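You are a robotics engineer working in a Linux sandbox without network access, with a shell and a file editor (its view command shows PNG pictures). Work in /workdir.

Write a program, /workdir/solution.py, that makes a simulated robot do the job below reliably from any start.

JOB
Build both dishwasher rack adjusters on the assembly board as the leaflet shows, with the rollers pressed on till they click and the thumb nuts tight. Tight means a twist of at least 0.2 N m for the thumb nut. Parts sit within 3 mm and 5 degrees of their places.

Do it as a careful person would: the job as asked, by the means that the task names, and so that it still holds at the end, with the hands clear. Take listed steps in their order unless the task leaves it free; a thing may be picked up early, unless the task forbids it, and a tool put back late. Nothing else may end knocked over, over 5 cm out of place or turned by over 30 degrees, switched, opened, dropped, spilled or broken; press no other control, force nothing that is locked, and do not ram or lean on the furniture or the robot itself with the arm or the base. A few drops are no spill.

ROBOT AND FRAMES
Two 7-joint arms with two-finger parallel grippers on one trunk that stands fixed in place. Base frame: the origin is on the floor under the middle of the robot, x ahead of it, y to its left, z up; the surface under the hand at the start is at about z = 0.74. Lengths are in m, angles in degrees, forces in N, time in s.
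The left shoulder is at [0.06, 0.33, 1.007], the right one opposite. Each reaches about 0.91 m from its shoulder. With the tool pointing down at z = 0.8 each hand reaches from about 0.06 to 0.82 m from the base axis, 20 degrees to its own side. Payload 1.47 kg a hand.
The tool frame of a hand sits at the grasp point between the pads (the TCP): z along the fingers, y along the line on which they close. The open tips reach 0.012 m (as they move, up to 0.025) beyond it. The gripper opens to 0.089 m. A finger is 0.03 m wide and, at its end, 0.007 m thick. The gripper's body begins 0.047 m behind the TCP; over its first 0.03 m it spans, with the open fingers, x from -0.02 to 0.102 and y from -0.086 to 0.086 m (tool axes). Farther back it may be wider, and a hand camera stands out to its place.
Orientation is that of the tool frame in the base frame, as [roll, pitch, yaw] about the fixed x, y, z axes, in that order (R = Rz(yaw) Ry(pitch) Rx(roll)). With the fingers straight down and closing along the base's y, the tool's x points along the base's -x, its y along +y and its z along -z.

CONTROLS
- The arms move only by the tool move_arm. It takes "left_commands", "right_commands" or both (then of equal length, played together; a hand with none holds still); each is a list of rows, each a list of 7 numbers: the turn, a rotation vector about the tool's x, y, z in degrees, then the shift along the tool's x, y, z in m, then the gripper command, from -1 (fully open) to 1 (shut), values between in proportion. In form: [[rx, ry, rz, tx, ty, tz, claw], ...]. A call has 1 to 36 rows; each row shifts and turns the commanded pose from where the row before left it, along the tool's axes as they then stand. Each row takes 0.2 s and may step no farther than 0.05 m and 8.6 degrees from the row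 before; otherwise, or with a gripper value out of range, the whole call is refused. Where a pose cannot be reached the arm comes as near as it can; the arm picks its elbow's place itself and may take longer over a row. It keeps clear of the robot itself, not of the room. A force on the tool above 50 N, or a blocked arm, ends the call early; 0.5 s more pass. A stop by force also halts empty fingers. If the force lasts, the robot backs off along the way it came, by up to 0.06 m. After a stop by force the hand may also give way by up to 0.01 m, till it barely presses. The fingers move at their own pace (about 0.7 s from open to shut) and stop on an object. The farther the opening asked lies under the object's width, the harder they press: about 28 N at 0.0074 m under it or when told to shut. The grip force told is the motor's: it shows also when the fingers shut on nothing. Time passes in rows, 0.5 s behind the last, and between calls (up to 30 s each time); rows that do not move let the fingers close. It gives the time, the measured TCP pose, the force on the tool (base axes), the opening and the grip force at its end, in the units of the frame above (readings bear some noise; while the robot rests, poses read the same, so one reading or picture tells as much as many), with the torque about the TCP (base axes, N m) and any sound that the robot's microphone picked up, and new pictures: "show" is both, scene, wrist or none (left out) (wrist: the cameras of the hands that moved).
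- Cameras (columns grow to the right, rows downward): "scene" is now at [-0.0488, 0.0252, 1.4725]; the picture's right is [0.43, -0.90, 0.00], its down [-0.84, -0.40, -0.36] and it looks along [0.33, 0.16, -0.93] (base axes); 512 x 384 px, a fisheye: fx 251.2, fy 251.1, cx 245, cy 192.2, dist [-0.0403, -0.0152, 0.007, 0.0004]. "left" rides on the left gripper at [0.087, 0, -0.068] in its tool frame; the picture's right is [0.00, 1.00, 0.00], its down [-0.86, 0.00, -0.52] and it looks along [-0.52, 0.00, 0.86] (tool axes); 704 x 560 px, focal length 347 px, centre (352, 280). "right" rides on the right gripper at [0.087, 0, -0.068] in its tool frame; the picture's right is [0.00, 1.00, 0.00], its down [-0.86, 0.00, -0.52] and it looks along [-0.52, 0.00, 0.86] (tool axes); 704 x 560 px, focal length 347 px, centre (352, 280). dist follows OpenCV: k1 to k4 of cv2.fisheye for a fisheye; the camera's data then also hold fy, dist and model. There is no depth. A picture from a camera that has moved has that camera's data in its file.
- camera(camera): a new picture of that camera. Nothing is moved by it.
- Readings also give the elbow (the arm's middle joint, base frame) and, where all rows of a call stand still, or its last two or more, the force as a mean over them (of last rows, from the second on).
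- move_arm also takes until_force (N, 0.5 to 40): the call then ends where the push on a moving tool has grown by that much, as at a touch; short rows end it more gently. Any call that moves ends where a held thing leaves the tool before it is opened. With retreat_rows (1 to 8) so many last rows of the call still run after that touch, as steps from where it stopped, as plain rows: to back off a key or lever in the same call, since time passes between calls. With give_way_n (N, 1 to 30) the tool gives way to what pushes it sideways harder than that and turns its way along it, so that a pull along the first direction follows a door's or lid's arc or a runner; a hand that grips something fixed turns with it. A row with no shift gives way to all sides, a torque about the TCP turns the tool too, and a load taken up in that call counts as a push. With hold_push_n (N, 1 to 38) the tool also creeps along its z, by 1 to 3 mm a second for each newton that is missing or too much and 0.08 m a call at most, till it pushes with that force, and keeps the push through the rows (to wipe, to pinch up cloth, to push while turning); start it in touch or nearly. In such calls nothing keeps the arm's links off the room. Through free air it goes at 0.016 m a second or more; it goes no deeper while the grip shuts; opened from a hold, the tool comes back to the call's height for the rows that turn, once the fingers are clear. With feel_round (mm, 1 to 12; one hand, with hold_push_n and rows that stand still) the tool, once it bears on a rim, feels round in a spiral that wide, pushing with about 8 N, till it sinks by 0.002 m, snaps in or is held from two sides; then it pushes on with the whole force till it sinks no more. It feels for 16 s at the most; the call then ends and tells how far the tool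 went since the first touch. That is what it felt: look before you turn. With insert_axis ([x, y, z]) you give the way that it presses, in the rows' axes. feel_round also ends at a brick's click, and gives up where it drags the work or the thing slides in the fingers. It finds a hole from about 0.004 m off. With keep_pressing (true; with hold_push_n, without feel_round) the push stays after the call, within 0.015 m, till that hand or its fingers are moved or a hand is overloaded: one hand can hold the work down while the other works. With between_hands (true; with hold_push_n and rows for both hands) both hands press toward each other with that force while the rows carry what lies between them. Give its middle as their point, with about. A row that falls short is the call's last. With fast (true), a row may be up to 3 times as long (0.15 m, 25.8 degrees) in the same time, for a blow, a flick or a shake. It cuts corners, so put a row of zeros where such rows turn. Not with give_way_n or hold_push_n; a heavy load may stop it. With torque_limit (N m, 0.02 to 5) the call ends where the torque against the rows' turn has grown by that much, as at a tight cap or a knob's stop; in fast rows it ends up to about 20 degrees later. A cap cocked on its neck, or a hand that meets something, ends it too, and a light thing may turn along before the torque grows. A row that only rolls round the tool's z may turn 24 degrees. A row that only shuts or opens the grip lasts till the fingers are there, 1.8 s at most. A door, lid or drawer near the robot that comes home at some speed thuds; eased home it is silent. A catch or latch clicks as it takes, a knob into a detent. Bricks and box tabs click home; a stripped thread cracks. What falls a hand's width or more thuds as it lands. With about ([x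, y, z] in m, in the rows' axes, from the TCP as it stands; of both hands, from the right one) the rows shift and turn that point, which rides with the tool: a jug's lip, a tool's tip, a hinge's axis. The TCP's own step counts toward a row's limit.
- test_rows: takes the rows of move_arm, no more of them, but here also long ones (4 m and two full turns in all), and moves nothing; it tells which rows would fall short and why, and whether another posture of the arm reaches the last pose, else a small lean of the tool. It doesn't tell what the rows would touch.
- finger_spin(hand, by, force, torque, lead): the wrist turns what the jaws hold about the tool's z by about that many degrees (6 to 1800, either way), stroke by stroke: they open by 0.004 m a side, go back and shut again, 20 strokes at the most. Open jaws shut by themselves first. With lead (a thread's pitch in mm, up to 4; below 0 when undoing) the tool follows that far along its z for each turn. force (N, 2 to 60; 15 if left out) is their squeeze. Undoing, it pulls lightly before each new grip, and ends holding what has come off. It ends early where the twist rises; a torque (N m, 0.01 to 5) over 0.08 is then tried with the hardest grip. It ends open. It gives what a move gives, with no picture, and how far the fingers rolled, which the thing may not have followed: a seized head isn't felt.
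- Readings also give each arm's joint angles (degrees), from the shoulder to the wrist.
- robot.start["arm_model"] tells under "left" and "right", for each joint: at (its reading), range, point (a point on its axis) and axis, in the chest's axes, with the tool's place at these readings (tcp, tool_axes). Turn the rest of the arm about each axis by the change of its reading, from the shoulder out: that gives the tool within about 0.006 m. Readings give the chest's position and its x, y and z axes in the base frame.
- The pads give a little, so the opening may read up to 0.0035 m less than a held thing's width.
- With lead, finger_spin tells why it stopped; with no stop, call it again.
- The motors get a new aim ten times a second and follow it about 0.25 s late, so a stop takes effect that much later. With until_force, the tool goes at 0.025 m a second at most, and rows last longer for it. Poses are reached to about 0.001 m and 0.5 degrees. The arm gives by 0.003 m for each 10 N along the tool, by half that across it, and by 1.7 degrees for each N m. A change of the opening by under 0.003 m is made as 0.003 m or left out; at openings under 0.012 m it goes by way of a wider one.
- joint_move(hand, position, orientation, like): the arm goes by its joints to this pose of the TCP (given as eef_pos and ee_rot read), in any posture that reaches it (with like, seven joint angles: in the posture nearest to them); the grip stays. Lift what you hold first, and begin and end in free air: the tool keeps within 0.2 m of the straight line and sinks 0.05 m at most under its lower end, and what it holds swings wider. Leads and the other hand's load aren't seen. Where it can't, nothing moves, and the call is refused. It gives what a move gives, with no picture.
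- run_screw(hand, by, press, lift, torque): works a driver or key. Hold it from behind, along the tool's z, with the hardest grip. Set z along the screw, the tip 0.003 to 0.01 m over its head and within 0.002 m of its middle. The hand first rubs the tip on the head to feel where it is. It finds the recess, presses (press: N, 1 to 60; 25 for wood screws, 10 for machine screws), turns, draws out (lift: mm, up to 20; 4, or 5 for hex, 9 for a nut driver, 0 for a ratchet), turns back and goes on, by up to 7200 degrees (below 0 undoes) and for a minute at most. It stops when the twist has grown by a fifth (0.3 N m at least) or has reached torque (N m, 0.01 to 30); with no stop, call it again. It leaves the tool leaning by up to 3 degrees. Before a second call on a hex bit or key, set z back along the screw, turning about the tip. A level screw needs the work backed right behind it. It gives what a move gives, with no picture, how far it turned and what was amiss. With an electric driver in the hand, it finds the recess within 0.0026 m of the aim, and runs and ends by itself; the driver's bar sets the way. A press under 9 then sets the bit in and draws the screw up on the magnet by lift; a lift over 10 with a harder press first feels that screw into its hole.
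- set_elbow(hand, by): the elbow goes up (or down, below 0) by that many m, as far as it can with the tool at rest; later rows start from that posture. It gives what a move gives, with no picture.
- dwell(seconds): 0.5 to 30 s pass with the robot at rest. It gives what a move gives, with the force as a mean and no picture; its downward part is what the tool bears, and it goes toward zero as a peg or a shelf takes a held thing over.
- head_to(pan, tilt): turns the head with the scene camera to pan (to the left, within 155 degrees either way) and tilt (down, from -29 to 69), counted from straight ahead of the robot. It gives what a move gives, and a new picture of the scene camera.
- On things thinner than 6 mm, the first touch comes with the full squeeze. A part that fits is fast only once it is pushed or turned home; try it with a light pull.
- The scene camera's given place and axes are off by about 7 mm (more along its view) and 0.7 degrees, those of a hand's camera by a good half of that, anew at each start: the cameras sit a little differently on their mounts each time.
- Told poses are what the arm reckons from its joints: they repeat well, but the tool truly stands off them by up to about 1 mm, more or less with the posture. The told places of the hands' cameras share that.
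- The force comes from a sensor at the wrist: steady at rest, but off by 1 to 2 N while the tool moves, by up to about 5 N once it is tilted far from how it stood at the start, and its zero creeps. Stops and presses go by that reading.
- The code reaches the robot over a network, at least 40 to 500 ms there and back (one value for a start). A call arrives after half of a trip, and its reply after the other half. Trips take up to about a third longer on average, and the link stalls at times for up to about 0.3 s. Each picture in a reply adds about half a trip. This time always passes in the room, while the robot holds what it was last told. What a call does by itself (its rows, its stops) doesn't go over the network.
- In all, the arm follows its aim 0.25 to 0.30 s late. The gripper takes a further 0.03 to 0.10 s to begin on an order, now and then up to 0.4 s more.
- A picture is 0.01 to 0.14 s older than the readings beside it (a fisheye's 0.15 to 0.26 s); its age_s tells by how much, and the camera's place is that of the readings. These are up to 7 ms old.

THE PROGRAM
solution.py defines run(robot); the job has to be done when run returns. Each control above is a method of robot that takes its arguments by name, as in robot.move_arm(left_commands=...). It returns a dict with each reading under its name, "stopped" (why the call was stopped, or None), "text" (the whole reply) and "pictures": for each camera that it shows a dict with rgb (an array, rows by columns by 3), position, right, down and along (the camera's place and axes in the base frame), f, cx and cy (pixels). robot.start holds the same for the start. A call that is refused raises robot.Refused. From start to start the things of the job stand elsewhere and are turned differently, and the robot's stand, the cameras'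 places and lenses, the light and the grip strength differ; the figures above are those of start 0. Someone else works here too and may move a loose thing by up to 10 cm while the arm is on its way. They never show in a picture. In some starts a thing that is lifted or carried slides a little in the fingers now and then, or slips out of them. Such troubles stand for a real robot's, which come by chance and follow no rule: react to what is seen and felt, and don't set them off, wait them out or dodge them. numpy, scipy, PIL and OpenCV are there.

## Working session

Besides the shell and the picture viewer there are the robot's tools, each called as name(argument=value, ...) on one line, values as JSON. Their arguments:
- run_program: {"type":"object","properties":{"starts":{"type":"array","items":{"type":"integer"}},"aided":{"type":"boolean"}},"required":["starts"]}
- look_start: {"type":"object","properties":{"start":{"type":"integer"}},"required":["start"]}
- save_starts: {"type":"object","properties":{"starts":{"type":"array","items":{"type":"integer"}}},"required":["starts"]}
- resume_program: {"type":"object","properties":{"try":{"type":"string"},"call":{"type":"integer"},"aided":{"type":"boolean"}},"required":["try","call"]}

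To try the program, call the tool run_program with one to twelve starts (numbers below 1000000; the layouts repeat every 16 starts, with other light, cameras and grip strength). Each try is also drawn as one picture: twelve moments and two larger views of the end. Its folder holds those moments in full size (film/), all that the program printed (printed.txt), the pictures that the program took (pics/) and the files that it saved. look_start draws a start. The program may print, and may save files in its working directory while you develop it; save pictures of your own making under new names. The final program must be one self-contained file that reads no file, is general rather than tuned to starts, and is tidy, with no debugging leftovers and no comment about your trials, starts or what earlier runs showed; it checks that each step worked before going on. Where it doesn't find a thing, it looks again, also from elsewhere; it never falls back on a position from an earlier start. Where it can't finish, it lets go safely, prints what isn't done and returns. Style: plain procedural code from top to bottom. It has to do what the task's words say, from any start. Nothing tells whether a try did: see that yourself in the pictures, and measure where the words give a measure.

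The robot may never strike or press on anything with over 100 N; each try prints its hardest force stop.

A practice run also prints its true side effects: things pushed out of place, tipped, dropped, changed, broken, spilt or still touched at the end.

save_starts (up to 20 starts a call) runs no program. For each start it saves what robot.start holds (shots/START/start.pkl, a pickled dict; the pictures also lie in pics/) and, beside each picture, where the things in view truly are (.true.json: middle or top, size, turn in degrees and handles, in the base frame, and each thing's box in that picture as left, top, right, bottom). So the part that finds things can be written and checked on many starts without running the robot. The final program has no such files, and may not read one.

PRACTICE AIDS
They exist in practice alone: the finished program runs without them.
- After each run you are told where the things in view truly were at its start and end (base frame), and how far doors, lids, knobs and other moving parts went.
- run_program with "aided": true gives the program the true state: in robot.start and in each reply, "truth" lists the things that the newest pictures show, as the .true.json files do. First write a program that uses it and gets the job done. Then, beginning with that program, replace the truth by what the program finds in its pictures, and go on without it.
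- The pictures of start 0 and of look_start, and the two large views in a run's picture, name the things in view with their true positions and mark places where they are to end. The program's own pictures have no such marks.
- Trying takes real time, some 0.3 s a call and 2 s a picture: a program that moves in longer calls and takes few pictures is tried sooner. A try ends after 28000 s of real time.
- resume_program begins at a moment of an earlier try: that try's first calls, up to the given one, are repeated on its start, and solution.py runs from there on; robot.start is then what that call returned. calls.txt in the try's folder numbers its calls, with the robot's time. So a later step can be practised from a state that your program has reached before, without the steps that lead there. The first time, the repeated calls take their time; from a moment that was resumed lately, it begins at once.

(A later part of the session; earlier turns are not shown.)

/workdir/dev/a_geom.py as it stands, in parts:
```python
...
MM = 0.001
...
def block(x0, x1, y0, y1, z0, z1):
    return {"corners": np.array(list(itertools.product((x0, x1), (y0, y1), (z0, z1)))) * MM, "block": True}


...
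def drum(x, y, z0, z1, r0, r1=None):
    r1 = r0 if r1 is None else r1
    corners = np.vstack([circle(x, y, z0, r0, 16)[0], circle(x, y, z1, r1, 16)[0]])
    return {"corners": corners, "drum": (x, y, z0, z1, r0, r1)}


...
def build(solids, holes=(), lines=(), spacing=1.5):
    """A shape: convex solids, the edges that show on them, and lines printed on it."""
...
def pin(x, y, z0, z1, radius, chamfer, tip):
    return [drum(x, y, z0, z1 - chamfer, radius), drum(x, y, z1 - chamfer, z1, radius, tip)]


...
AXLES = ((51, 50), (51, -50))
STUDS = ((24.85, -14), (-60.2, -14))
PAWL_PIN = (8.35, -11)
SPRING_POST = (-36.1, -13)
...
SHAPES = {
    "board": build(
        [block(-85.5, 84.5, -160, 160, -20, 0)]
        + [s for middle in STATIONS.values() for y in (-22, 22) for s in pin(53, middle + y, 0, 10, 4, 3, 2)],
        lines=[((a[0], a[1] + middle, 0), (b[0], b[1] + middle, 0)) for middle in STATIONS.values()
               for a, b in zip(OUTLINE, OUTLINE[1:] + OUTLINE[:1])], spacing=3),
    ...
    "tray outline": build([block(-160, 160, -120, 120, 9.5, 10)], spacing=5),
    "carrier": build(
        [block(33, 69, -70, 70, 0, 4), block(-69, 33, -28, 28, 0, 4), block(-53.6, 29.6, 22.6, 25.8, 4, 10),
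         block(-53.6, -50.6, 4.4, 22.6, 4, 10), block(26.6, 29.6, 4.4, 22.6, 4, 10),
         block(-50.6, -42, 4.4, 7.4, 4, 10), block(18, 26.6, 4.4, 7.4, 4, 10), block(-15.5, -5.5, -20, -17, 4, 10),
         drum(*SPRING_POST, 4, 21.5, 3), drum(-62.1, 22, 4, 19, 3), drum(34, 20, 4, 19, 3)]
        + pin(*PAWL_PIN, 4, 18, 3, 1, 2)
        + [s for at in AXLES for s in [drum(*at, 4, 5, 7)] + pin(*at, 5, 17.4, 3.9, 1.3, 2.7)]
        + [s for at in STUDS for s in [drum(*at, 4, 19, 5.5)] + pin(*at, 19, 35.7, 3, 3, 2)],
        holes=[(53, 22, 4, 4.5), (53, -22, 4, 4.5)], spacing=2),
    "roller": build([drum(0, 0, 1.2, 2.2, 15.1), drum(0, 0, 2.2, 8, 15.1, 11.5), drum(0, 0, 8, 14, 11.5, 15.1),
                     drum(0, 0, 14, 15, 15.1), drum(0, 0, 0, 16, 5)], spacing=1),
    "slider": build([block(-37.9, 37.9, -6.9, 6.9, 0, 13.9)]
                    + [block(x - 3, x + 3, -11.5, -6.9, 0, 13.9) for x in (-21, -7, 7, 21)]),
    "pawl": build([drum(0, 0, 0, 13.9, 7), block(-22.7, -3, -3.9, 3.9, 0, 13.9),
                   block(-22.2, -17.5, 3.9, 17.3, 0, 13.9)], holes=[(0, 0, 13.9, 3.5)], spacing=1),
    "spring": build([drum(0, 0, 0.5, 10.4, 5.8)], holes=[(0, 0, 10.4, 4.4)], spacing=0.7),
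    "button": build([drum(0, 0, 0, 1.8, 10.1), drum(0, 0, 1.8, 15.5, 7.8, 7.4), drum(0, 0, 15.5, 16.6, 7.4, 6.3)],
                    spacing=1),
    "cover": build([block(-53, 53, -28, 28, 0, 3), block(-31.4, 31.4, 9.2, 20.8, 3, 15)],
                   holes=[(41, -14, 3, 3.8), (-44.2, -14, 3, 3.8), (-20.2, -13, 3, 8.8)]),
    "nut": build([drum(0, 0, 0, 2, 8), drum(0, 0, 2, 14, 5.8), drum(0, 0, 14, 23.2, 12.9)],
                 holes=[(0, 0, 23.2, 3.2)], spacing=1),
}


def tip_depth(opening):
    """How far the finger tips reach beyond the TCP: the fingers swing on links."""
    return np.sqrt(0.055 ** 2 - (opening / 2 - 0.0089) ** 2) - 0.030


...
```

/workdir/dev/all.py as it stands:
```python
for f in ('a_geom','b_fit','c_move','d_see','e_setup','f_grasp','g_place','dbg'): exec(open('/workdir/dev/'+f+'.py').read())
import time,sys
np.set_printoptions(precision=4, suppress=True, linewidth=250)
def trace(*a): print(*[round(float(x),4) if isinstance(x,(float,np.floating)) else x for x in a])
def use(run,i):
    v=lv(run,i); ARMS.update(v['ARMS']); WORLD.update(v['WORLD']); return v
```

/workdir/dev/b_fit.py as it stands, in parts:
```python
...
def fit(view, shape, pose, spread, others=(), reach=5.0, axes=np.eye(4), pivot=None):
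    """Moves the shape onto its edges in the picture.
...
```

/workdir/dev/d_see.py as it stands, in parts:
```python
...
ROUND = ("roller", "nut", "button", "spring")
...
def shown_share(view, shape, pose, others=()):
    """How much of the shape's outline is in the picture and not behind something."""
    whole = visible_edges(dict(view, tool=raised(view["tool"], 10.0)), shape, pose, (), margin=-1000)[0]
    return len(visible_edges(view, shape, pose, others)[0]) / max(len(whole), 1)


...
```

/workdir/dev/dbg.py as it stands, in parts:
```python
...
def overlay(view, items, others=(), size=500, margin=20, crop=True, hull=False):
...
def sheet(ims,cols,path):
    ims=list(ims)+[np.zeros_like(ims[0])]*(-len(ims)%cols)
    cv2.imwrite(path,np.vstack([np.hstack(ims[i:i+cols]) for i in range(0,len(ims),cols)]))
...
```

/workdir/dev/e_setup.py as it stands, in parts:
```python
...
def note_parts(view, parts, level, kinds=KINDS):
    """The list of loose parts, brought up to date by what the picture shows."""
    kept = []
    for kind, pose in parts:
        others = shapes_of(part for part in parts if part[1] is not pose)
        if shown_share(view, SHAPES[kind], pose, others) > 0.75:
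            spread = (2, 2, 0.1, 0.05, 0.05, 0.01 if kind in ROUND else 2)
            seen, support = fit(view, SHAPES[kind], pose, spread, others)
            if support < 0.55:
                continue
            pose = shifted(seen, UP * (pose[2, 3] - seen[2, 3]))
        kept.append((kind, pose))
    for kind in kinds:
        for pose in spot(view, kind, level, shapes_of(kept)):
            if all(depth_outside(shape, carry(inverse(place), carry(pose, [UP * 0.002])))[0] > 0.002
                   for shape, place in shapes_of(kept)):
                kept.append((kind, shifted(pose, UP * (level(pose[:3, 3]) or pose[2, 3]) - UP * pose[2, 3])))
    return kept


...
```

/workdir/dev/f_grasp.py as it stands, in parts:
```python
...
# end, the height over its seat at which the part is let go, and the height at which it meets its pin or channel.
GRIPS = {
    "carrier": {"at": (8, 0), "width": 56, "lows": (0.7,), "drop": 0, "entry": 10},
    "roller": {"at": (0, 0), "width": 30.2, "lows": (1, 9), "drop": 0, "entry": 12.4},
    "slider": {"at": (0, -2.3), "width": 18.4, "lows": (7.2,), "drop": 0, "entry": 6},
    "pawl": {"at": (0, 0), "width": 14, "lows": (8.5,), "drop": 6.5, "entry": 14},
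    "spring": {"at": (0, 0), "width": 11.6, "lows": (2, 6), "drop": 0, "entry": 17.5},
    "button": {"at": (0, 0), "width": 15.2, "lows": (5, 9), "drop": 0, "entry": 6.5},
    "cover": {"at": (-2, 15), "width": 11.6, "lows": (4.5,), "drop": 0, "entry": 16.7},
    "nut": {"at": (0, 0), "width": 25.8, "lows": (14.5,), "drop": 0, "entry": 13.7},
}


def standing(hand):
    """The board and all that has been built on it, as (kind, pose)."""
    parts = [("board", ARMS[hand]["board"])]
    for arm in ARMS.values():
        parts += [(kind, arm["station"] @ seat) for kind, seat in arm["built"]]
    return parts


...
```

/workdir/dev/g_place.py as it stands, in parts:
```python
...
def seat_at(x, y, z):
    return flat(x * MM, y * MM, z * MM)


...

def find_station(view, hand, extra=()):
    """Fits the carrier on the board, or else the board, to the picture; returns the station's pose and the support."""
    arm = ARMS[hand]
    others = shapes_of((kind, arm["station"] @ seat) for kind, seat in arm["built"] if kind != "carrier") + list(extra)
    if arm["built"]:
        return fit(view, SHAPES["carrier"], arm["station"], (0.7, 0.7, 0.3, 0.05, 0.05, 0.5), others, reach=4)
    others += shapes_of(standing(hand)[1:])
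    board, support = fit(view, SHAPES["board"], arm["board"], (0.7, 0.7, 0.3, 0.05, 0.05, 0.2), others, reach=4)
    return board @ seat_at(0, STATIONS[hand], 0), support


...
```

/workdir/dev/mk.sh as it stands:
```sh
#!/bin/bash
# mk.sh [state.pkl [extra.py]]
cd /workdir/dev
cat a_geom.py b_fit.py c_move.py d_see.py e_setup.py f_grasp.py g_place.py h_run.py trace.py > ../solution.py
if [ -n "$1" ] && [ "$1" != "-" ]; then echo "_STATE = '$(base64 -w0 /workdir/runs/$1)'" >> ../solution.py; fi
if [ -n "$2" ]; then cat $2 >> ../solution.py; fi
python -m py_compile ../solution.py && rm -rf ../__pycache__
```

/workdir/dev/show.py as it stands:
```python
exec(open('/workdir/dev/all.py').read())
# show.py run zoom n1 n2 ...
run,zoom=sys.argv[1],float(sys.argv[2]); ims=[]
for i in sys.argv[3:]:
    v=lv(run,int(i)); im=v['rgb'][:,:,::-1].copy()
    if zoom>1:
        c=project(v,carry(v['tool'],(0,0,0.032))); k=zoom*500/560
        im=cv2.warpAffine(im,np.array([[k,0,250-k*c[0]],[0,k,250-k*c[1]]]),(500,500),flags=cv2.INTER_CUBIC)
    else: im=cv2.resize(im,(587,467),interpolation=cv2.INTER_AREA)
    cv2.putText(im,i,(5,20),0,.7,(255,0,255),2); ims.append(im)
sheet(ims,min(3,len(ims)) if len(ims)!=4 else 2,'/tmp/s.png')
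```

```bash
cd /workdir/dev; python - <<'E'
s=open('a_geom.py').read()
a=s.index('    "carrier": build'); b=s.index('def tip_depth')
s=s[:a]+'''    "carrier": build(
        [block(33, 69, -70, 70, 0, 5), block(-69, 33, -28, 28, 0, 5), block(-53.6, 29.6, 22.6, 25.8, 5, 11),
         block(-53.6, -50.6, 4.4, 22.6, 5, 11), block(26.6, 29.6, 4.4, 22.6, 5, 11),
         block(-50.6, -42, 4.4, 7.4, 5, 11), block(18, 26.6, 4.4, 7.4, 5, 11), block(-15.5, -5.5, -20, -17, 5, 11),
         drum(-62.1, 22, 5, 20, 3), drum(34, 20, 5, 20, 3)]
        + pin(*PAWL_PIN, 5, 19, 3, 1, 2) + pin(*SPRING_POST, 5, 23, 3, 0.8, 2.2)
        + [s for at in AXLES for s in [drum(*at, 5, 6, 7)] + pin(*at, 6, 18.2, 3.9, 1.2, 2.7)]
        + [s for at in STUDS for s in [drum(*at, 5, 20, 5.5)] + pin(*at, 20, 36.2, 3, 1, 2)],
        holes=[(53, 22, 5, 4.5), (53, -22, 5, 4.5)], spacing=2),
    "roller": build([drum(0, 0, 1, 2.5, 15.1), drum(0, 0, 2.5, 8.5, 15.1, 11.5), drum(0, 0, 8.5, 14.5, 11.5, 15.1),
                     drum(0, 0, 14.5, 15.6, 15.1), drum(0, 0, 0, 16.2, 5)], spacing=1),
    "slider": build([block(-38, 38, -7, 7, 0, 14)]
                    + [block(x - 3, x + 3, -11.5, -7, 0, 14) for x in (-21, -7, 7, 21)]),
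    "pawl": build([drum(0, 0, 0, 14, 7), block(-22.7, -3, -4, 4, 0, 14),
                   block(-22.2, -17.5, 4, 17.3, 0, 14)], holes=[(0, 0, 14, 3.5)], spacing=1),
    "spring": build([drum(0, 0, 0.5, 11, 5.8)], holes=[(0, 0, 11, 4.4)], spacing=0.7),
    "button": build([drum(0, 0, 0, 2.5, 10), drum(0, 0, 2.5, 16, 7.8, 7.4), drum(0, 0, 16, 17, 7.4, 6.3)], spacing=1),
    "cover": build([block(-53, 53, -28, 28, 0, 4), block(-31.4, 31.4, 9.2, 20.8, 4, 16)],
                   holes=[(41, -14, 4, 3.8), (-44.2, -14, 4, 3.8), (-20.2, -13, 4, 8.8)]),
    "nut": build([drum(0, 0, 0, 3, 8), drum(0, 0, 3, 15, 5.8), drum(0, 0, 15, 24, 12.9)],
                 holes=[(0, 0, 24, 3.2)], spacing=1),
}


'''+s[b:]
open('a_geom.py','w').write(s)
s=open('g_place.py').read()
a=s.index('SEATS ='); b=s.index('def find_station')
s=s[:a]+'''SEATS = {"carrier": [seat_at(0, 0, 0)], "roller": [seat_at(*at, 6) for at in AXLES], "slider": [seat_at(-12, 15, 5)],
         "spring": [seat_at(*SPRING_POST, 5)], "pawl": [seat_at(*PAWL_PIN, 5)], "button": [seat_at(*SPRING_POST, 16)],
         "cover": [seat_at(-16.05, 0, 20)], "nut": [seat_at(*at, 24) for at in STUDS]}


'''+s[b:]
open('g_place.py','w').write(s)
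s=open('f_grasp.py').read()
a=s.index('GRIPS = {'); b=s.index('def standing')
s=s[:a]+'''GRIPS = {
    "carrier": {"at": (8, 0), "width": 56, "lows": (0.9,), "drop": 0, "entry": 10},
    "roller": {"at": (0, 0), "width": 30.2, "lows": (1, 9), "drop": 0, "entry": 12},
    "slider": {"at": (0, -2.3), "width": 18.4, "lows": (7.2,), "drop": 0, "entry": 6},
    "pawl": {"at": (0, 0), "width": 14, "lows": (8.5,), "drop": 6.5, "entry": 14},
    "spring": {"at": (0, 0), "width": 11.6, "lows": (2, 6), "drop": 0, "entry": 18},
    "button": {"at": (0, 0), "width": 15.2, "lows": (5, 9), "drop": 0, "entry": 7},
    "cover": {"at": (-2, 15), "width": 11.6, "lows": (5.5,), "drop": 0, "entry": 16},
    "nut": {"at": (0, 0), "width": 25.8, "lows": (14.5,), "drop": 0, "entry": 12},
}


'''+s[b:]
open('f_grasp.py','w').write(s)
s=open('e_setup.py').read()
s=s.replace('if support < 0.55:\n                continue','if support < 0.4:\n                continue')
open('e_setup.py','w').write(s)
E
cat > /tmp/a.py <<'E'
exec(open('/workdir/dev/all.py').read())
ims=[]
for i,kinds in ((24,('roller','button')),(19,('roller',)),(21,('spring','button')),(17,('nut','roller')),(9,('nut','cover')),(16,('slider','pawl')),(18,('cover',))):
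    v=use('006',i); parts=lv('006',19)['ARMS'][v['hand']]['loose']
    for kk in kinds:
        k,P=max((p for p in parts if p[0]==kk),key=lambda p:shown_share(v,SHAPES[kk],p[1]))
        p,s=fit(v,SHAPES[k],P,(2,2,.01,.01,.01,.01 if k in ROUND else 1))
        im=overlay(v,[(SHAPES[k],p)],size=350,margin=6); cv2.putText(im,'%.2f'%s,(3,15),0,.5,(0,255,255)); ims.append(im)
sheet(ims,4,'/tmp/s.png')
E
python /tmp/a.py
```

```text
(no output)
```

View /tmp/s.png

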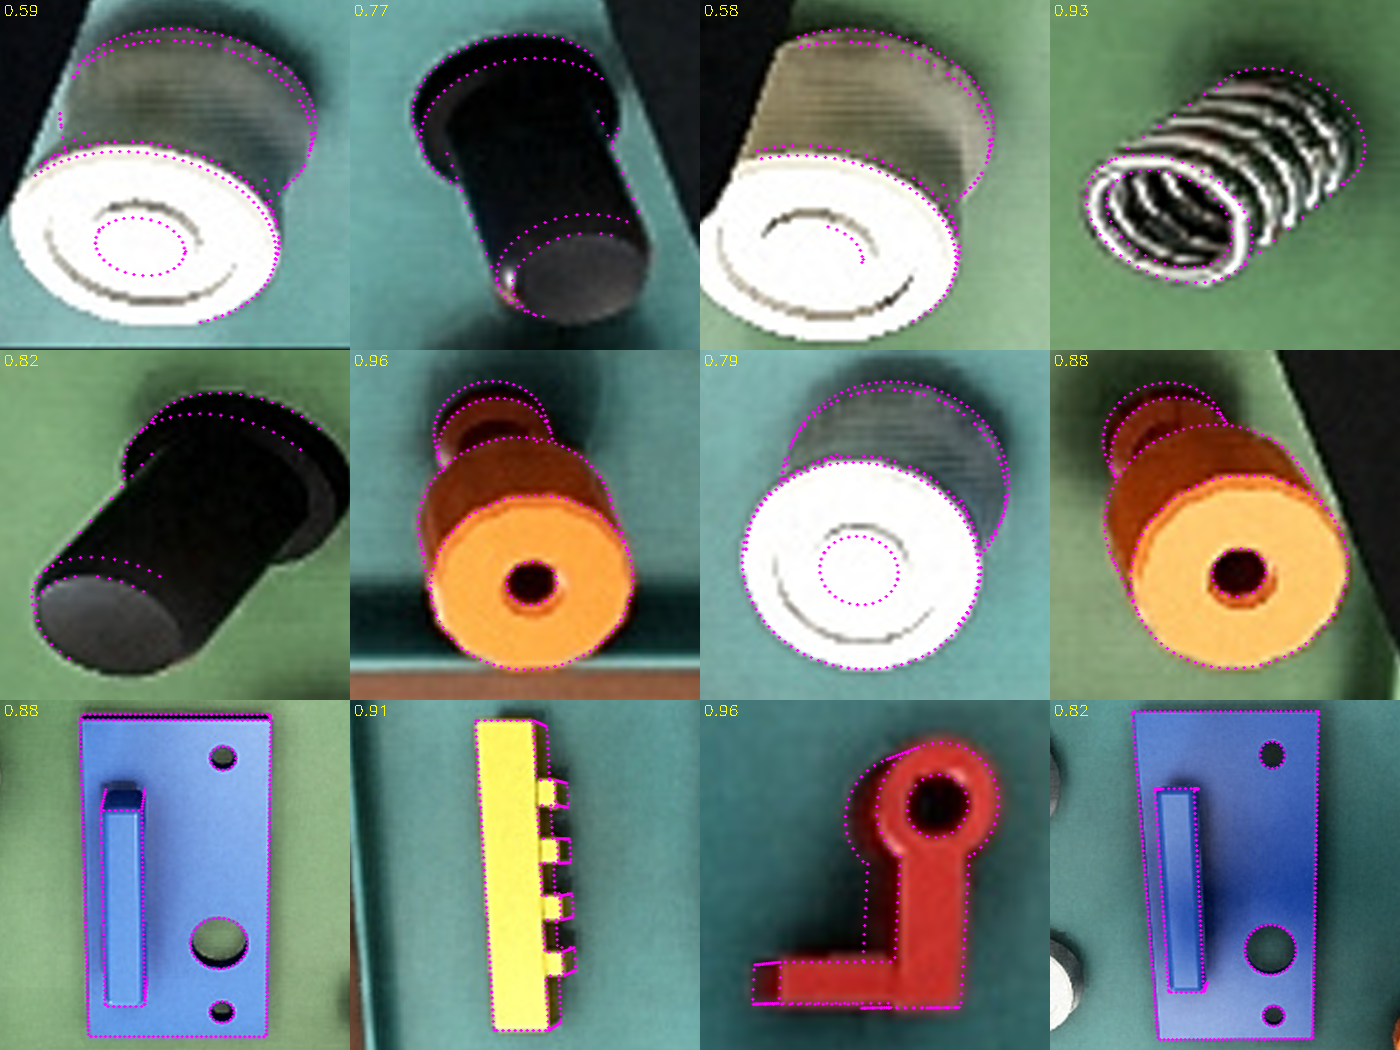

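```bash
cd /workdir/dev; python - <<'E'
s=open('a_geom.py').read()
a=s.index('    "roller": build'); b=s.index('    "slider": build')
s=s[:a]+'''    "roller": build([drum(0, 0, 1.2, 8, 15.2, 12.3), drum(0, 0, 8, 15.6, 12.3, 15.1)], spacing=1),
'''+s[b:]
s=s.replace('''build([drum(0, 0, 0, 2.5, 10), drum(0, 0, 2.5, 16, 7.8, 7.4), drum(0, 0, 16, 17, 7.4, 6.3)], spacing=1)''','''build([drum(0, 0, 0, 2.5, 10), drum(0, 0, 2.5, 16.6, 7.8, 7.1)], spacing=1)''')
open('a_geom.py','w').write(s)
E
cat > /tmp/a.py <<'E'
exec(open('/workdir/dev/all.py').read())
for kk in ('roller','button'):
  for i in (8,9,10,19,21,16,17,18,24):
    v=use('006',i); parts=lv('006',19)['ARMS'][v['hand']]['loose']
    for k,P in parts:
        if k==kk and shown_share(v,SHAPES[k],P)>0.7:
            p,s=fit(v,SHAPES[k],P,(2,2,.01,.01,.01,.01)); print(k[0],i,round(s,2),((p[:2,3]-P[:2,3])/MM).round(1),end='; ')
E
python /tmp/a.py; ./mk.sh 006_start0/c0079.pkl
```

```text
r 8 0.98 [-0.2  0.6]; r 8 0.93 [-0.2  0.7]; r 10 0.97 [-0.  -0.2]; r 10 0.94 [ 0.1 -0.2]; r 16 0.96 [ 0.2 -0.4]; r 16 0.85 [ 0.2 -0.2]; r 17 0.89 [0.1 0.4]; r 17 0.87 [0.2 0.5]; r 18 0.93 [-0.1 -0.3]; r 18 0.97 [ 0.1 -0.2]; r 24 0.78 [-0.  0.]; b 8 0.9 [-0.   0.7]; b 9 0.7 [-0.2  0.7]; b 10 0.68 [-0.1  0.2]; b 19 0.77 [-0.6  0.2]; b 16 0.79 [-0.2 -0.3]; b 18 0.69 [-0.   0.1]; b 24 0.77 [-1.6 -0.3]; 
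```

resume_program(try="006_start0", call=79)

```text
start 0: the program ran to its end; ended at 512 s after 315 calls; force stops 0; side effects: adj nut0 is still touched; picture: runs/008_start0/film.png
truly, at the start (base frame, m): assembly board middle [0.692, 0.014, 0.755], turned -90.0 degrees; adjuster carrier middle [0.736, 0.324, 0.762], turned -90.0 degrees; toothed slider middle [0.696, 0.4, 0.751], turned -90.0 degrees; ratchet pawl middle [0.72, 0.243, 0.751], turned -90.0 degrees; button spring middle [0.666, 0.24, 0.749], turned -90.0 degrees; adjuster button middle [0.618, 0.24, 0.752], turned -90.0 degrees; adjuster cover middle [0.582, 0.336, 0.752], turned -90.0 degrees; adjuster carrier middle [0.736, -0.296, 0.762], turned -90.0 degrees; toothed slider middle [0.696, -0.22, 0.751], turned -90.0 degrees; ratchet pawl middle [0.72, -0.376, 0.751], turned -90.0 degrees; button spring middle [0.666, -0.38, 0.749], turned -90.0 degrees; adjuster button middle [0.618, -0.38, 0.752], turned -90.0 degrees; adjuster cover middle [0.582, -0.284, 0.752], turned -90.0 degrees; rail roller middle [0.616, 0.404, 0.752], turned -90.0 degrees; thumb nut middle [0.571, 0.234, 0.756], turned -90.0 degrees; rail roller middle [0.537, 0.422, 0.752], turned -111.0 degrees
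truly, at the end (base frame, m): assembly board middle [0.689, 0.015, 0.755], turned -89.0 degrees; adjuster carrier middle [0.688, 0.093, 0.778], turned -89.0 degrees; toothed slider middle [0.676, 0.107, 0.775], turned -89.0 degrees; button spring middle [0.651, 0.079, 0.77], turned -179.0 degrees; adjuster button middle [0.71, 0.033, 0.769], turned -154.0 degrees; adjuster cover middle [0.664, 0.172, 0.769], turned -102.0 degrees; adjuster carrier middle [0.69, -0.063, 0.778], turned -89.0 degrees; toothed slider middle [0.696, -0.22, 0.751], turned -90.0 degrees; ratchet pawl middle [0.72, -0.376, 0.751], turned -90.0 degrees; button spring middle [0.666, -0.38, 0.749], turned -90.0 degrees; adjuster button middle [0.618, -0.38, 0.752], turned -90.0 degrees; adjuster cover middle [0.582, -0.284, 0.752], turned -90.0 degrees; rail roller middle [0.738, 0.144, 0.775], turned -140.0 degrees; thumb nut middle [0.716, 0.078, 0.808], turned -80.0 degrees; rail roller middle [0.739, 0.043, 0.775], turned -160.0 degrees; thumb nut middle [0.534, 0.268, 0.756], turned -90.0 degrees
Traceback (most recent call last):
  File "solution.py", line 1079, in run
    resumed(robot, loc)
    ~~~~~~~^^^^^^^^^^^^
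  File "solution.py", line 1085, in resumed
    work(robot)
    ~~~~^^^^^^^
  File "solution.py", line 1032, in work
    install(robot, hand, kind, seat)
    ~~~~~~~^^^^^^^^^^^^^^^^^^^^^^^^^
  File "solution.py", line 966, in install
    raise RuntimeError("stop")
RuntimeError: stop
```

```bash
cd /workdir; d=$(ls -dt runs/* | head -1); echo $d; sed 's/stopped in row \([0-9]*\).*tool got/STOP\1/' $d/trace.txt | cut -c1-170 | head -130
```

```text
runs/008_start0
128s c79 p23 === begin right carrier
131s c80 p23 plan carrier 1.58e-06 0.9 10 0.1019 0.07357 0.066 0.062
134s c82 p24 seen carrier [-0.22 -0.07 0.00] -0.08201
140s c85 p24 lower None [0.48 -0.85 -0.53] [-0.20 0.20 0.10] []
143s c88 p24 shut carrier 0.056 27.7 [-0.28 0.06 -0.04] [-0.4137 -0.6673 0.8110] [-27.1, 58.4, 43.6, 79.5, -48.7, 50.4, 28.4]
143s c89 p25 gripped 0.8414 [0.22 -1.10 0.18] [-0.03 0.09 0.32]
148s c91 p25 arrived 0.056 [-0.26 0.24 -1.07]
148s c92 p26 held carrier 0.8263 [0.17 0.03 -0.29] [-0.22 0.13 0.35] station 0.7053 [0.61 0.38 0.15] [0.00 0.01 0.09]
153s c97 p26 line up [-0.64 1.54 1.09] -0.2592 False [0.46 0.24 -0.31] [-4.8, 57.4, 44.5, 75.1, -49.5, 56.9, 48.5]
156s c98 p26 lower None [1.64 -0.70 0.30] [-0.70 0.30 -0.30] []
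157s c99 p26 down carrier [0.04 0.06 0.51] [-0.74 0.06 -0.23] [-0.03 -0.09 0.00]
157s c99 p26 === down right carrier
161s c104 p28 placed carrier 0.8343 [0.32 0.04 0.45] [-0.20 0.04 0.33]
161s c104 p28 === begin left roller
164s c105 p28 plan roller 0.25 1 10 -1.218e-15 -50 0.0402 0.0342
164s c105 p28 plan roller 2.298 9 10 90 -10 0.0342 0.0342
168s c107 p29 seen roller [0.13 -0.36 0.00] 1.911e-08
177s c114 p29 lower None [0.12 -0.16 -0.14] [-0.40 0.00 0.40] []
180s c117 p29 shut roller 0.0299 28.2 [-0.26 0.09 0.35] [0.2607 0.0801 0.7015] [-54.2, 40.7, 48.3, 114.4, -49.6, 35.7, 25.0]
180s c118 p30 gripped 0.9355 [-0.30 0.38 -0.02] [0.00 0.01 0.00]
185s c120 p30 arrived 0.0299 [-0.06 -0.08 -0.28]
185s c121 p31 held roller 0.8387 [-0.33 -0.04 0.30] [0.07 0.13 -50.29] station 0.861 [-0.54 0.19 -0.30] [0.01 -0.00 -0.37]
190s c126 p31 line up [0.51 -0.35 1.09] 0 False [-0.09 0.65 0.19] [-17.0, 65.6, 55.7, 66.9, -49.6, 62.1, -15.1]
194s c127 p31 lower STOP14 [-0.64 0.01 1.65] [-0.10 0.40 0.50] []
195s c128 p31 down roller [0.4874 0.5480 0.7119] [-0.31 0.40 0.35] [0.00 -0.04 -0.01]
195s c128 p31 === down left roller
196s c129 p31 press [-0.0126 0.5480 0.7119] [0.26 0.82 1.73] []
197s c130 p31 press [-0.01 0.55 0.61] [-0.79 1.22 3.93] []
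198s c131 p31 press [0.09 0.55 0.61] [-1.43 1.51 5.28] []
200s c132 p31 press [0.19 0.55 0.61] [-2.09 1.80 6.61] []
201s c133 p31 press [0.39 0.55 0.51] [-2.99 2.16 7.97] []
202s c134 p31 press [0.59 0.55 0.51] [-3.53 2.41 9.22] []
203s c135 p31 press [0.69 0.55 0.51] [-2.55 2.66 10.16] []
204s c136 p31 press [0.79 0.65 0.41] [-3.26 2.95 11.44] []
206s c137 p31 press [0.89 0.65 0.41] [-4.04 3.25 12.75] []
207s c138 p31 press [0.99 0.85 0.51] [-4.87 3.64 14.12] []
212s c144 p33 placed roller 0.9427 [-1.02 0.37 0.39] [0.32 0.03 -0.48]
212s c144 p33 === begin left roller
212s c144 p33 plan roller 2.199 9 15 50 -1.816e-15 0.0342 0.0362
218s c147 p34 seen roller [0.25 -0.51 0.00] -4.437e-09
222s c150 p34 lower None [0.84 1.39 0.99] [-0.10 0.30 0.50] []
225s c153 p34 shut roller 0.0299 27.6 [-0.12 0.44 0.36] [-0.18 0.54 0.65] [-50.4, 22.3, 39.9, 131.5, -52.7, 28.6, 82.1]
225s c154 p35 gripped 0.8367 [-1.38 0.90 -0.01] [-0.01 0.00 0.00]
231s c156 p35 arrived 0.0299 [-0.32 0.12 0.06]
231s c157 p36 held roller 0.8912 [-0.26 -0.08 0.41] [0.34 -0.23 -50.03] station 0.9201 [-0.63 0.42 0.11] [0.0013 -0.0003 -0.7614]
236s c162 p36 line up [1.87 -1.39 1.94] 0 False [0.37 0.51 0.14] [0.8, 64.5, 46.6, 59.9, -55.1, 60.7, 46.8]
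238s c163 p36 lower STOP8 [-1.17 0.38 9.34] [-0.20 0.30 0.30] []
239s c164 p36 down roller [0.33 -0.01 9.66] [-0.10 0.35 0.23] [-0.02 -0.01 -0.02]
239s c164 p36 === down left roller
240s c165 p36 press [0.23 -0.11 8.26] [-0.19 0.26 0.62] []
241s c166 p36 press [0.13 0.09 7.16] [-0.23 0.26 0.12] []
243s c167 p36 press [0.23 0.09 6.06] [-0.20 0.21 0.24] []
244s c168 p36 press [0.23 -0.11 4.86] [-0.05 0.41 0.03] []
245s c169 p36 press [0.13 -0.01 3.86] [-0.07 0.45 0.21] []
246s c170 p36 press [0.03 0.09 2.76] [-0.03 0.57 0.23] []
247s c171 p36 press [-0.07 -0.01 1.46] [-0.19 0.53 0.43] []
248s c172 p36 press [0.13 -0.01 0.66] [-0.17 0.52 0.50] []
250s c173 p36 press [0.13 -0.01 -0.04] [-0.2100 0.3100 0.8100] []
251s c174 p36 press [-0.27 -0.21 -0.14] [-0.13 0.73 2.11] []
255s c180 p38 placed roller 0.9671 [-1.17 -0.01 0.27] [0.15 0.12 -0.48]
255s c180 p38 === begin right roller
258s c181 p38 plan roller 0.8608 1 15 -1.816e-15 40 0.0402 0.0362
258s c181 p38 plan roller 0.8608 1 15 -1.816e-15 40 0.0402 0.0362
262s c183 p39 seen roller [-0.10 -0.18 0.00] -5.81e-09
271s c190 p39 lower None [1.31 -0.44 -0.54] [-0.30 0.20 -0.10] []
274s c193 p39 shut roller 0.0299 27.8 [-0.61 0.22 0.54] [-0.40 0.17 0.43] [-31.0, 38.3, 44.3, 115.7, -57.7, 31.6, 52.4]
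274s c194 p40 gripped 0.8811 [-0.32 -0.25 -0.01] [-0.00 0.01 -0.00]
278s c196 p40 arrived 0.0299 [-0.22 0.19 -0.49]
278s c197 p41 held roller 0.9231 [-0.17 0.04 0.19] [-0.25 0.06 39.29] station 0.8918 [-0.22 0.18 0.16] [-0.01 0.00 0.29]
284s c202 p41 line up [-3.35 2.04 1.03] 0 False [0.35 0.04 0.13] [-1.0, 69.2, 52.2, 57.0, -51.4, 58.3, 3.2]
286s c203 p41 lower STOP7 [2.65 -1.53 11.03] [-0.40 0.20 -0.20] []
287s c204 p41 down roller [0.35 -0.04 9.97] [-0.32 0.16 -0.24] [-0.02 -0.04 -0.01]
287s c204 p41 === down right roller
288s c205 p41 press [0.15 -0.14 8.97] [-0.34 0.20 -0.13] []
289s c206 p41 press [0.35 -0.04 7.87] [-0.42 0.17 -0.07] []
290s c207 p41 press [0.35 0.06 6.77] [-0.39 0.24 0.03] []
291s c208 p41 press [0.15 0.16 5.67] [-0.39 0.17 -0.03] []
292s c209 p41 press [0.15 -0.14 4.57] [-0.34 0.12 -0.04] []
294s c210 p41 press [0.35 -0.14 3.47] [-0.26 0.15 -0.09] []
295s c211 p41 press [0.05 -0.14 2.47] [-0.27 0.10 -0.08] []
296s c212 p41 press [0.15 -0.04 1.37] [-0.34 0.15 -0.07] []
297s c213 p41 press [0.2474 0.0624 0.7742] [-0.33 0.20 0.59] []
298s c214 p41 press [0.25 0.06 0.67] [-0.42 0.15 1.98] []
303s c220 p43 placed roller 0.953 [-0.70 0.17 0.34] [-0.25 0.05 0.33]
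303s c220 p43 === begin right roller
303s c220 p43 plan roller 0.25 1 10 -1.218e-15 50 0.0402 0.0362
308s c223 p44 seen roller [-0.30 0.04 0.00] -6.623e-09
314s c227 p44 lower None [-1.47 0.40 -0.74] [-0.40 0.30 0.10] []
317s c230 p44 shut roller 0.0299 27.8 [-0.33 0.16 -0.01] [0.00 0.12 0.59] [-38.0, 32.1, 50.6, 126.6, -51.9, 32.2, 50.3]
317s c231 p45 gripped 0.8535 [0.02 -0.37 -0.02] [0.00 0.01 -0.00]
322s c233 p45 arrived 0.0299 [-0.09 0.41 -0.41]
322s c234 p46 held roller 0.8917 [-0.33 0.01 0.30] [0.14 -0.42 49.42] station 0.8456 [-0.57 0.24 0.04] [-0.00 -0.00 0.44]
327s c239 p46 line up [0.42 0.45 1.07] 0 False [-0.48 0.75 0.47] [-12.6, 65.7, 53.2, 64.0, -47.2, 62.1, -14.3]
330s c240 p46 lower None [-1.21 0.14 1.87] [0.00 0.40 1.80] []
331s c241 p46 down roller [0.08 -0.25 1.13] [-0.03 0.36 2.26] [-0.03 -0.06 -0.01]
331s c241 p46 === down right roller
333s c242 p46 press [0.18 -0.25 1.13] [-0.77 0.06 3.80] []
334s c243 p46 press [0.38 -0.15 1.13] [-1.20 -0.15 4.98] []
335s c244 p46 press [0.68 -0.15 1.03] [-1.98 -0.58 6.35] []
336s c245 p46 press [0.68 -0.15 1.03] [-0.91 0.08 7.03] []
337s c246 p46 press [0.68 -0.15 1.03] [-1.61 -0.19 8.29] []
338s c247 p46 press [0.6817 -0.1506 0.9295] [-2.35 -0.47 9.57] []
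340s c248 p46 press [0.8817 -0.1506 0.9295] [-3.10 -0.81 10.90] []
341s c249 p46 press [0.9817 -0.2506 0.7295] [-3.84 -1.14 12.17] []
342s c250 p46 press [1.28 -0.05 0.73] [-4.14 -1.32 13.34] []
343s c251 p46 press [1.38 -0.05 0.63] [-3.07 -0.64 14.03] []
348s c257 p48 placed roller 0.9412 [-0.25 -0.09 0.63] [-0.24 0.02 0.33]
348s c257 p48 === begin left slider
352s c258 p48 plan slider 1.323 7.2 10 -0.1132 -0.4824 0.0284 0.0244
354s c260 p49 seen slider [-0.45 -0.17 0.00] -0.0175
359s c263 p49 lower None [-0.01 -0.24 -0.55] [-0.50 0.50 0.00] []
360s c264 p49 shut slider 0.0183 27.5 [-0.44 0.53 0.16] [0.24 0.15 -0.14] [-45.7, 52.9, 49.2, 93.6, -51.0, 46.7, 22.5]
360s c265 p50 gripped 0.9176 [-0.19 0.80 -0.00] [-0.00 0.00 -0.06]
365s c267 p50 arrived 0.0183 [-0.62 0.29 0.09]
365s c268 p51 held slider 0.9064 [-0.05 0.02 0.17] [0.17 -0.11 -0.56] station 0.8256 [-0.56 -0.06 0.24] [0.00 0.00 -0.65]
370s c273 p51 line up [-0.30 -0.60 0.00] -0.09631 False [0.20 0.90 -0.10] [-15.7, 52.7, 50.2, 87.2, -52.5, 53.8, 48.8]
372s c274 p51 lower STOP7 [0.23 -0.58 7.43] [-0.60 0.00 1.00] []
373s c275 p51 down slider [0.00 -0.60 5.30] [-0.6500 0.1000 0.8000] [-0.03 -0.06 0.00]
373s c275 p51 === down left slider
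376s c280 p53 placed slider 0.4977 [-0.73 0.13 1.14] [-0.16 0.26 -1.21]
376s c280 p53 === begin left spring
376s c280 p53 plan spring 1.827 2 15 -1.816e-15 -90 0.0216 0.0156
381s c283 p54 seen spring [-0.31 -0.14 0.00] 4.485e-09
387s c287 p54 lower None [0.12 0.16 -0.41] [-0.70 0.40 0.10] []
390s c290 p54 shut spring 0.0119 28 [-0.71 0.36 0.10] [-0.22 -0.04 0.49] [-33.0, 46.7, 47.0, 104.8, -59.3, 37.7, 47.0]
390s c291 p55 gripped 0.7232 [-0.26 0.43 -0.00] [-0.00 0.00 0.00]
396s c293 p55 arrived 0.0119 [-0.68 -0.01 -0.24]
396s c294 p56 held spring 0.7946 [0.06 0.06 0.02] [0.23 0.29 -89.73] station 0.8634 [-0.55 0.48 0.47] [-0.00 -0.02 -0.55]
401s c299 p56 line up [-1.63 -0.23 1.99] 0 False [0.27 -0.03 -0.31] [-26.0, 65.4, 67.8, 84.5, -51.0, 61.7, -44.8]
406s c300 p56 lower STOP19 [0.53 0.16 1.36] [-0.7000 -0.1000 0.8000] []
```

```bash
cd /workdir; d=runs/008_start0; sed 's/stopped in row \([0-9]*\).*tool got/STOP\1/' $d/trace.txt | cut -c1-170 | sed -n '131,185p' | grep -v "===\|arrived"; cd dev; python show.py 008 2.2 31 32 51 52 56 57 61 62 66
```

```text
407s c301 p56 down spring [0.3300 0.0275 0.9067] [-0.78 -0.12 0.69] [0.04 -0.10 0.02]
410s c306 p58 placed spring 0.5037 [-0.88 -0.21 -0.29] [0.04 -0.15 -0.48]
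410s c306 p58 plan pawl 1.59 8.5 10 -0.2724 -0.4824 0.024 0.02
416s c309 p59 seen pawl [-0.17 0.28 0.00] 0.1007
419s c311 p59 lower None [0.52 0.18 -0.51] [-0.50 0.60 0.60] []
422s c314 p59 shut pawl 0.0139 27.8 [-0.58 0.29 0.40] [0.3191 0.1790 0.7886] [-23.9, 55.6, 44.5, 83.5, -49.2, 49.9, 34.7]
422s c315 p60 gripped 0.6978 [-0.39 0.44 -0.00] [-0.00 -0.00 0.68]
426s c318 p61 held pawl 0.708 [0.11 -0.12 0.09] [0.29 0.77 -0.19] station 0.4386 [-1.20 0.22 -0.02] [0.00 -0.00 -0.06]
428s c320 p61 line up [0.3520 -0.8315 0.8070] -0.2961 True [0.05 0.07 0.01] [-8.5, 55.6, 47.3, 77.0, -49.7, 58.1, 46.0]
430s c321 p61 lower STOP6 [0.89 0.41 7.86] [-0.70 0.70 0.70] []
431s c322 p61 down pawl [0.55 -0.27 7.79] [-0.80 0.61 0.60] [-0.08 -0.10 -0.01]
434s c327 p63 placed pawl 0.3541 [0.15 1.11 -0.12] [-0.05 0.56 2.14]
434s c327 p63 plan button 0 5 10 -1.218e-15 -1.218e-15 0.0252 0.0192
438s c330 p64 seen button [0.28 -0.27 0.00] -1.587e-09
445s c335 p64 lower None [-1.53 -0.05 0.95] [-0.60 0.30 0.50] []
448s c338 p64 shut button 0.0148 28 [-0.51 0.35 0.68] [-0.25 0.01 -0.33] [-36.3, 40.7, 48.8, 113.3, -52.8, 38.3, 44.5]
448s c339 p65 gripped 0.5529 [-0.04 0.32 -0.00] [-0.00 0.00 0.00]
453s c342 p66 held button 0.5765 [-0.12 -0.04 0.05] [0.25 0.49 0.48] station 0.3002 [-0.79 -0.27 -0.15] [-0.00 -0.00 -0.31]
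458s c347 p66 line up [1.08 0.03 0.41] 0 True [-0.02 -0.17 0.21] [-11.9, 48.2, 47.4, 90.3, -48.7, 53.3, 52.0]
459s c348 p66 lower STOP5 [-1.29 -0.76 8.31] [-0.60 0.30 0.50] []
460s c349 p66 down button [0.22 0.47 6.69] [-0.70 0.26 0.41] [-0.02 -0.09 0.00]
464s c354 p68 placed button 0.44 [-0.6861 -0.4530 0.9763] [0.05 -0.02 -0.48]
464s c354 p68 plan cover 2.533e-05 5.5 10 -0.1434 -0.4824 0.0216 0.0176
468s c357 p69 seen cover [-0.25 -0.36 0.00] 0.186
475s c362 p69 lower None [-0.19 -0.29 -1.49] [-0.90 0.40 0.30] []
478s c365 p69 shut cover 0.0119 28.4 [-0.71 0.64 0.46] [0.44 0.47 0.24] [-52.2, 33.1, 48.7, 124.3, -48.1, 30.5, 31.2]
478s c366 p70 gripped 0.7687 [0.17 1.01 0.03] [-0.01 0.01 0.09]
483s c369 p71 held cover 0.8221 [0.11 0.03 -0.23] [-0.09 0.26 -0.33] station 0.3775 [-1.26 -0.38 -0.03] [-0.00 0.00 -0.69]
486s c372 p71 line up [1.06 -0.62 0.42] -0.1562 True [0.06 -0.12 -0.18] [-14.7, 47.9, 47.8, 88.6, -47.0, 54.1, 47.2]
488s c373 p71 lower STOP6 [0.05 -0.26 16.49] [-0.7000 0.9000 0.8000] []
488s c374 p71 down cover [0.24 -0.18 15.78] [-0.7600 0.7900 0.7300] [-0.09 -0.11 -0.01]
492s c379 p73 placed cover 0.3706 [-0.30 0.49 2.19] [0.04 0.48 0.69]
492s c379 p73 plan nut 0.4662 14.5 5 -6.115e-16 10 0.0358 0.0298
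492s c379 p73 plan nut 0.4662 14.5 5 -6.115e-16 10 0.0358 0.0298
496s c382 p74 seen nut [0.36 -0.31 0.00] -6.695e-09
502s c386 p74 lower None [-0.16 0.65 -0.68] [-0.50 0.50 0.10] []
503s c387 p74 shut nut 0.0261 28.3 [-0.50 0.58 0.27] [0.02 0.18 -0.24] [-38.1, 34.5, 50.8, 119.8, -44.4, 40.0, 41.4]
503s c388 p75 gripped 0.7709 [-0.05 0.61 -0.01] [-0.00 -0.00 -0.00]
507s c391 p76 held nut 0.8045 [-0.22 0.03 0.33] [-0.11 -0.03 9.87] station 0.5709 [-1.46 0.16 0.04] [0.00 -0.00 0.18]
509s c392 p76 line up [-0.92 -0.51 0.61] 0 True [0.08 -0.21 0.31] [-1.2, 59.7, 44.4, 60.7, -43.1, 69.8, 49.5]
510s c393 p76 lower STOP7 [0.13 0.59 12.03] [-0.30 0.30 0.60] []
512s c394 p76 down nut [0.22 0.21 11.29] [-0.39 0.50 0.55] [-0.06 -0.08 0.00]
```

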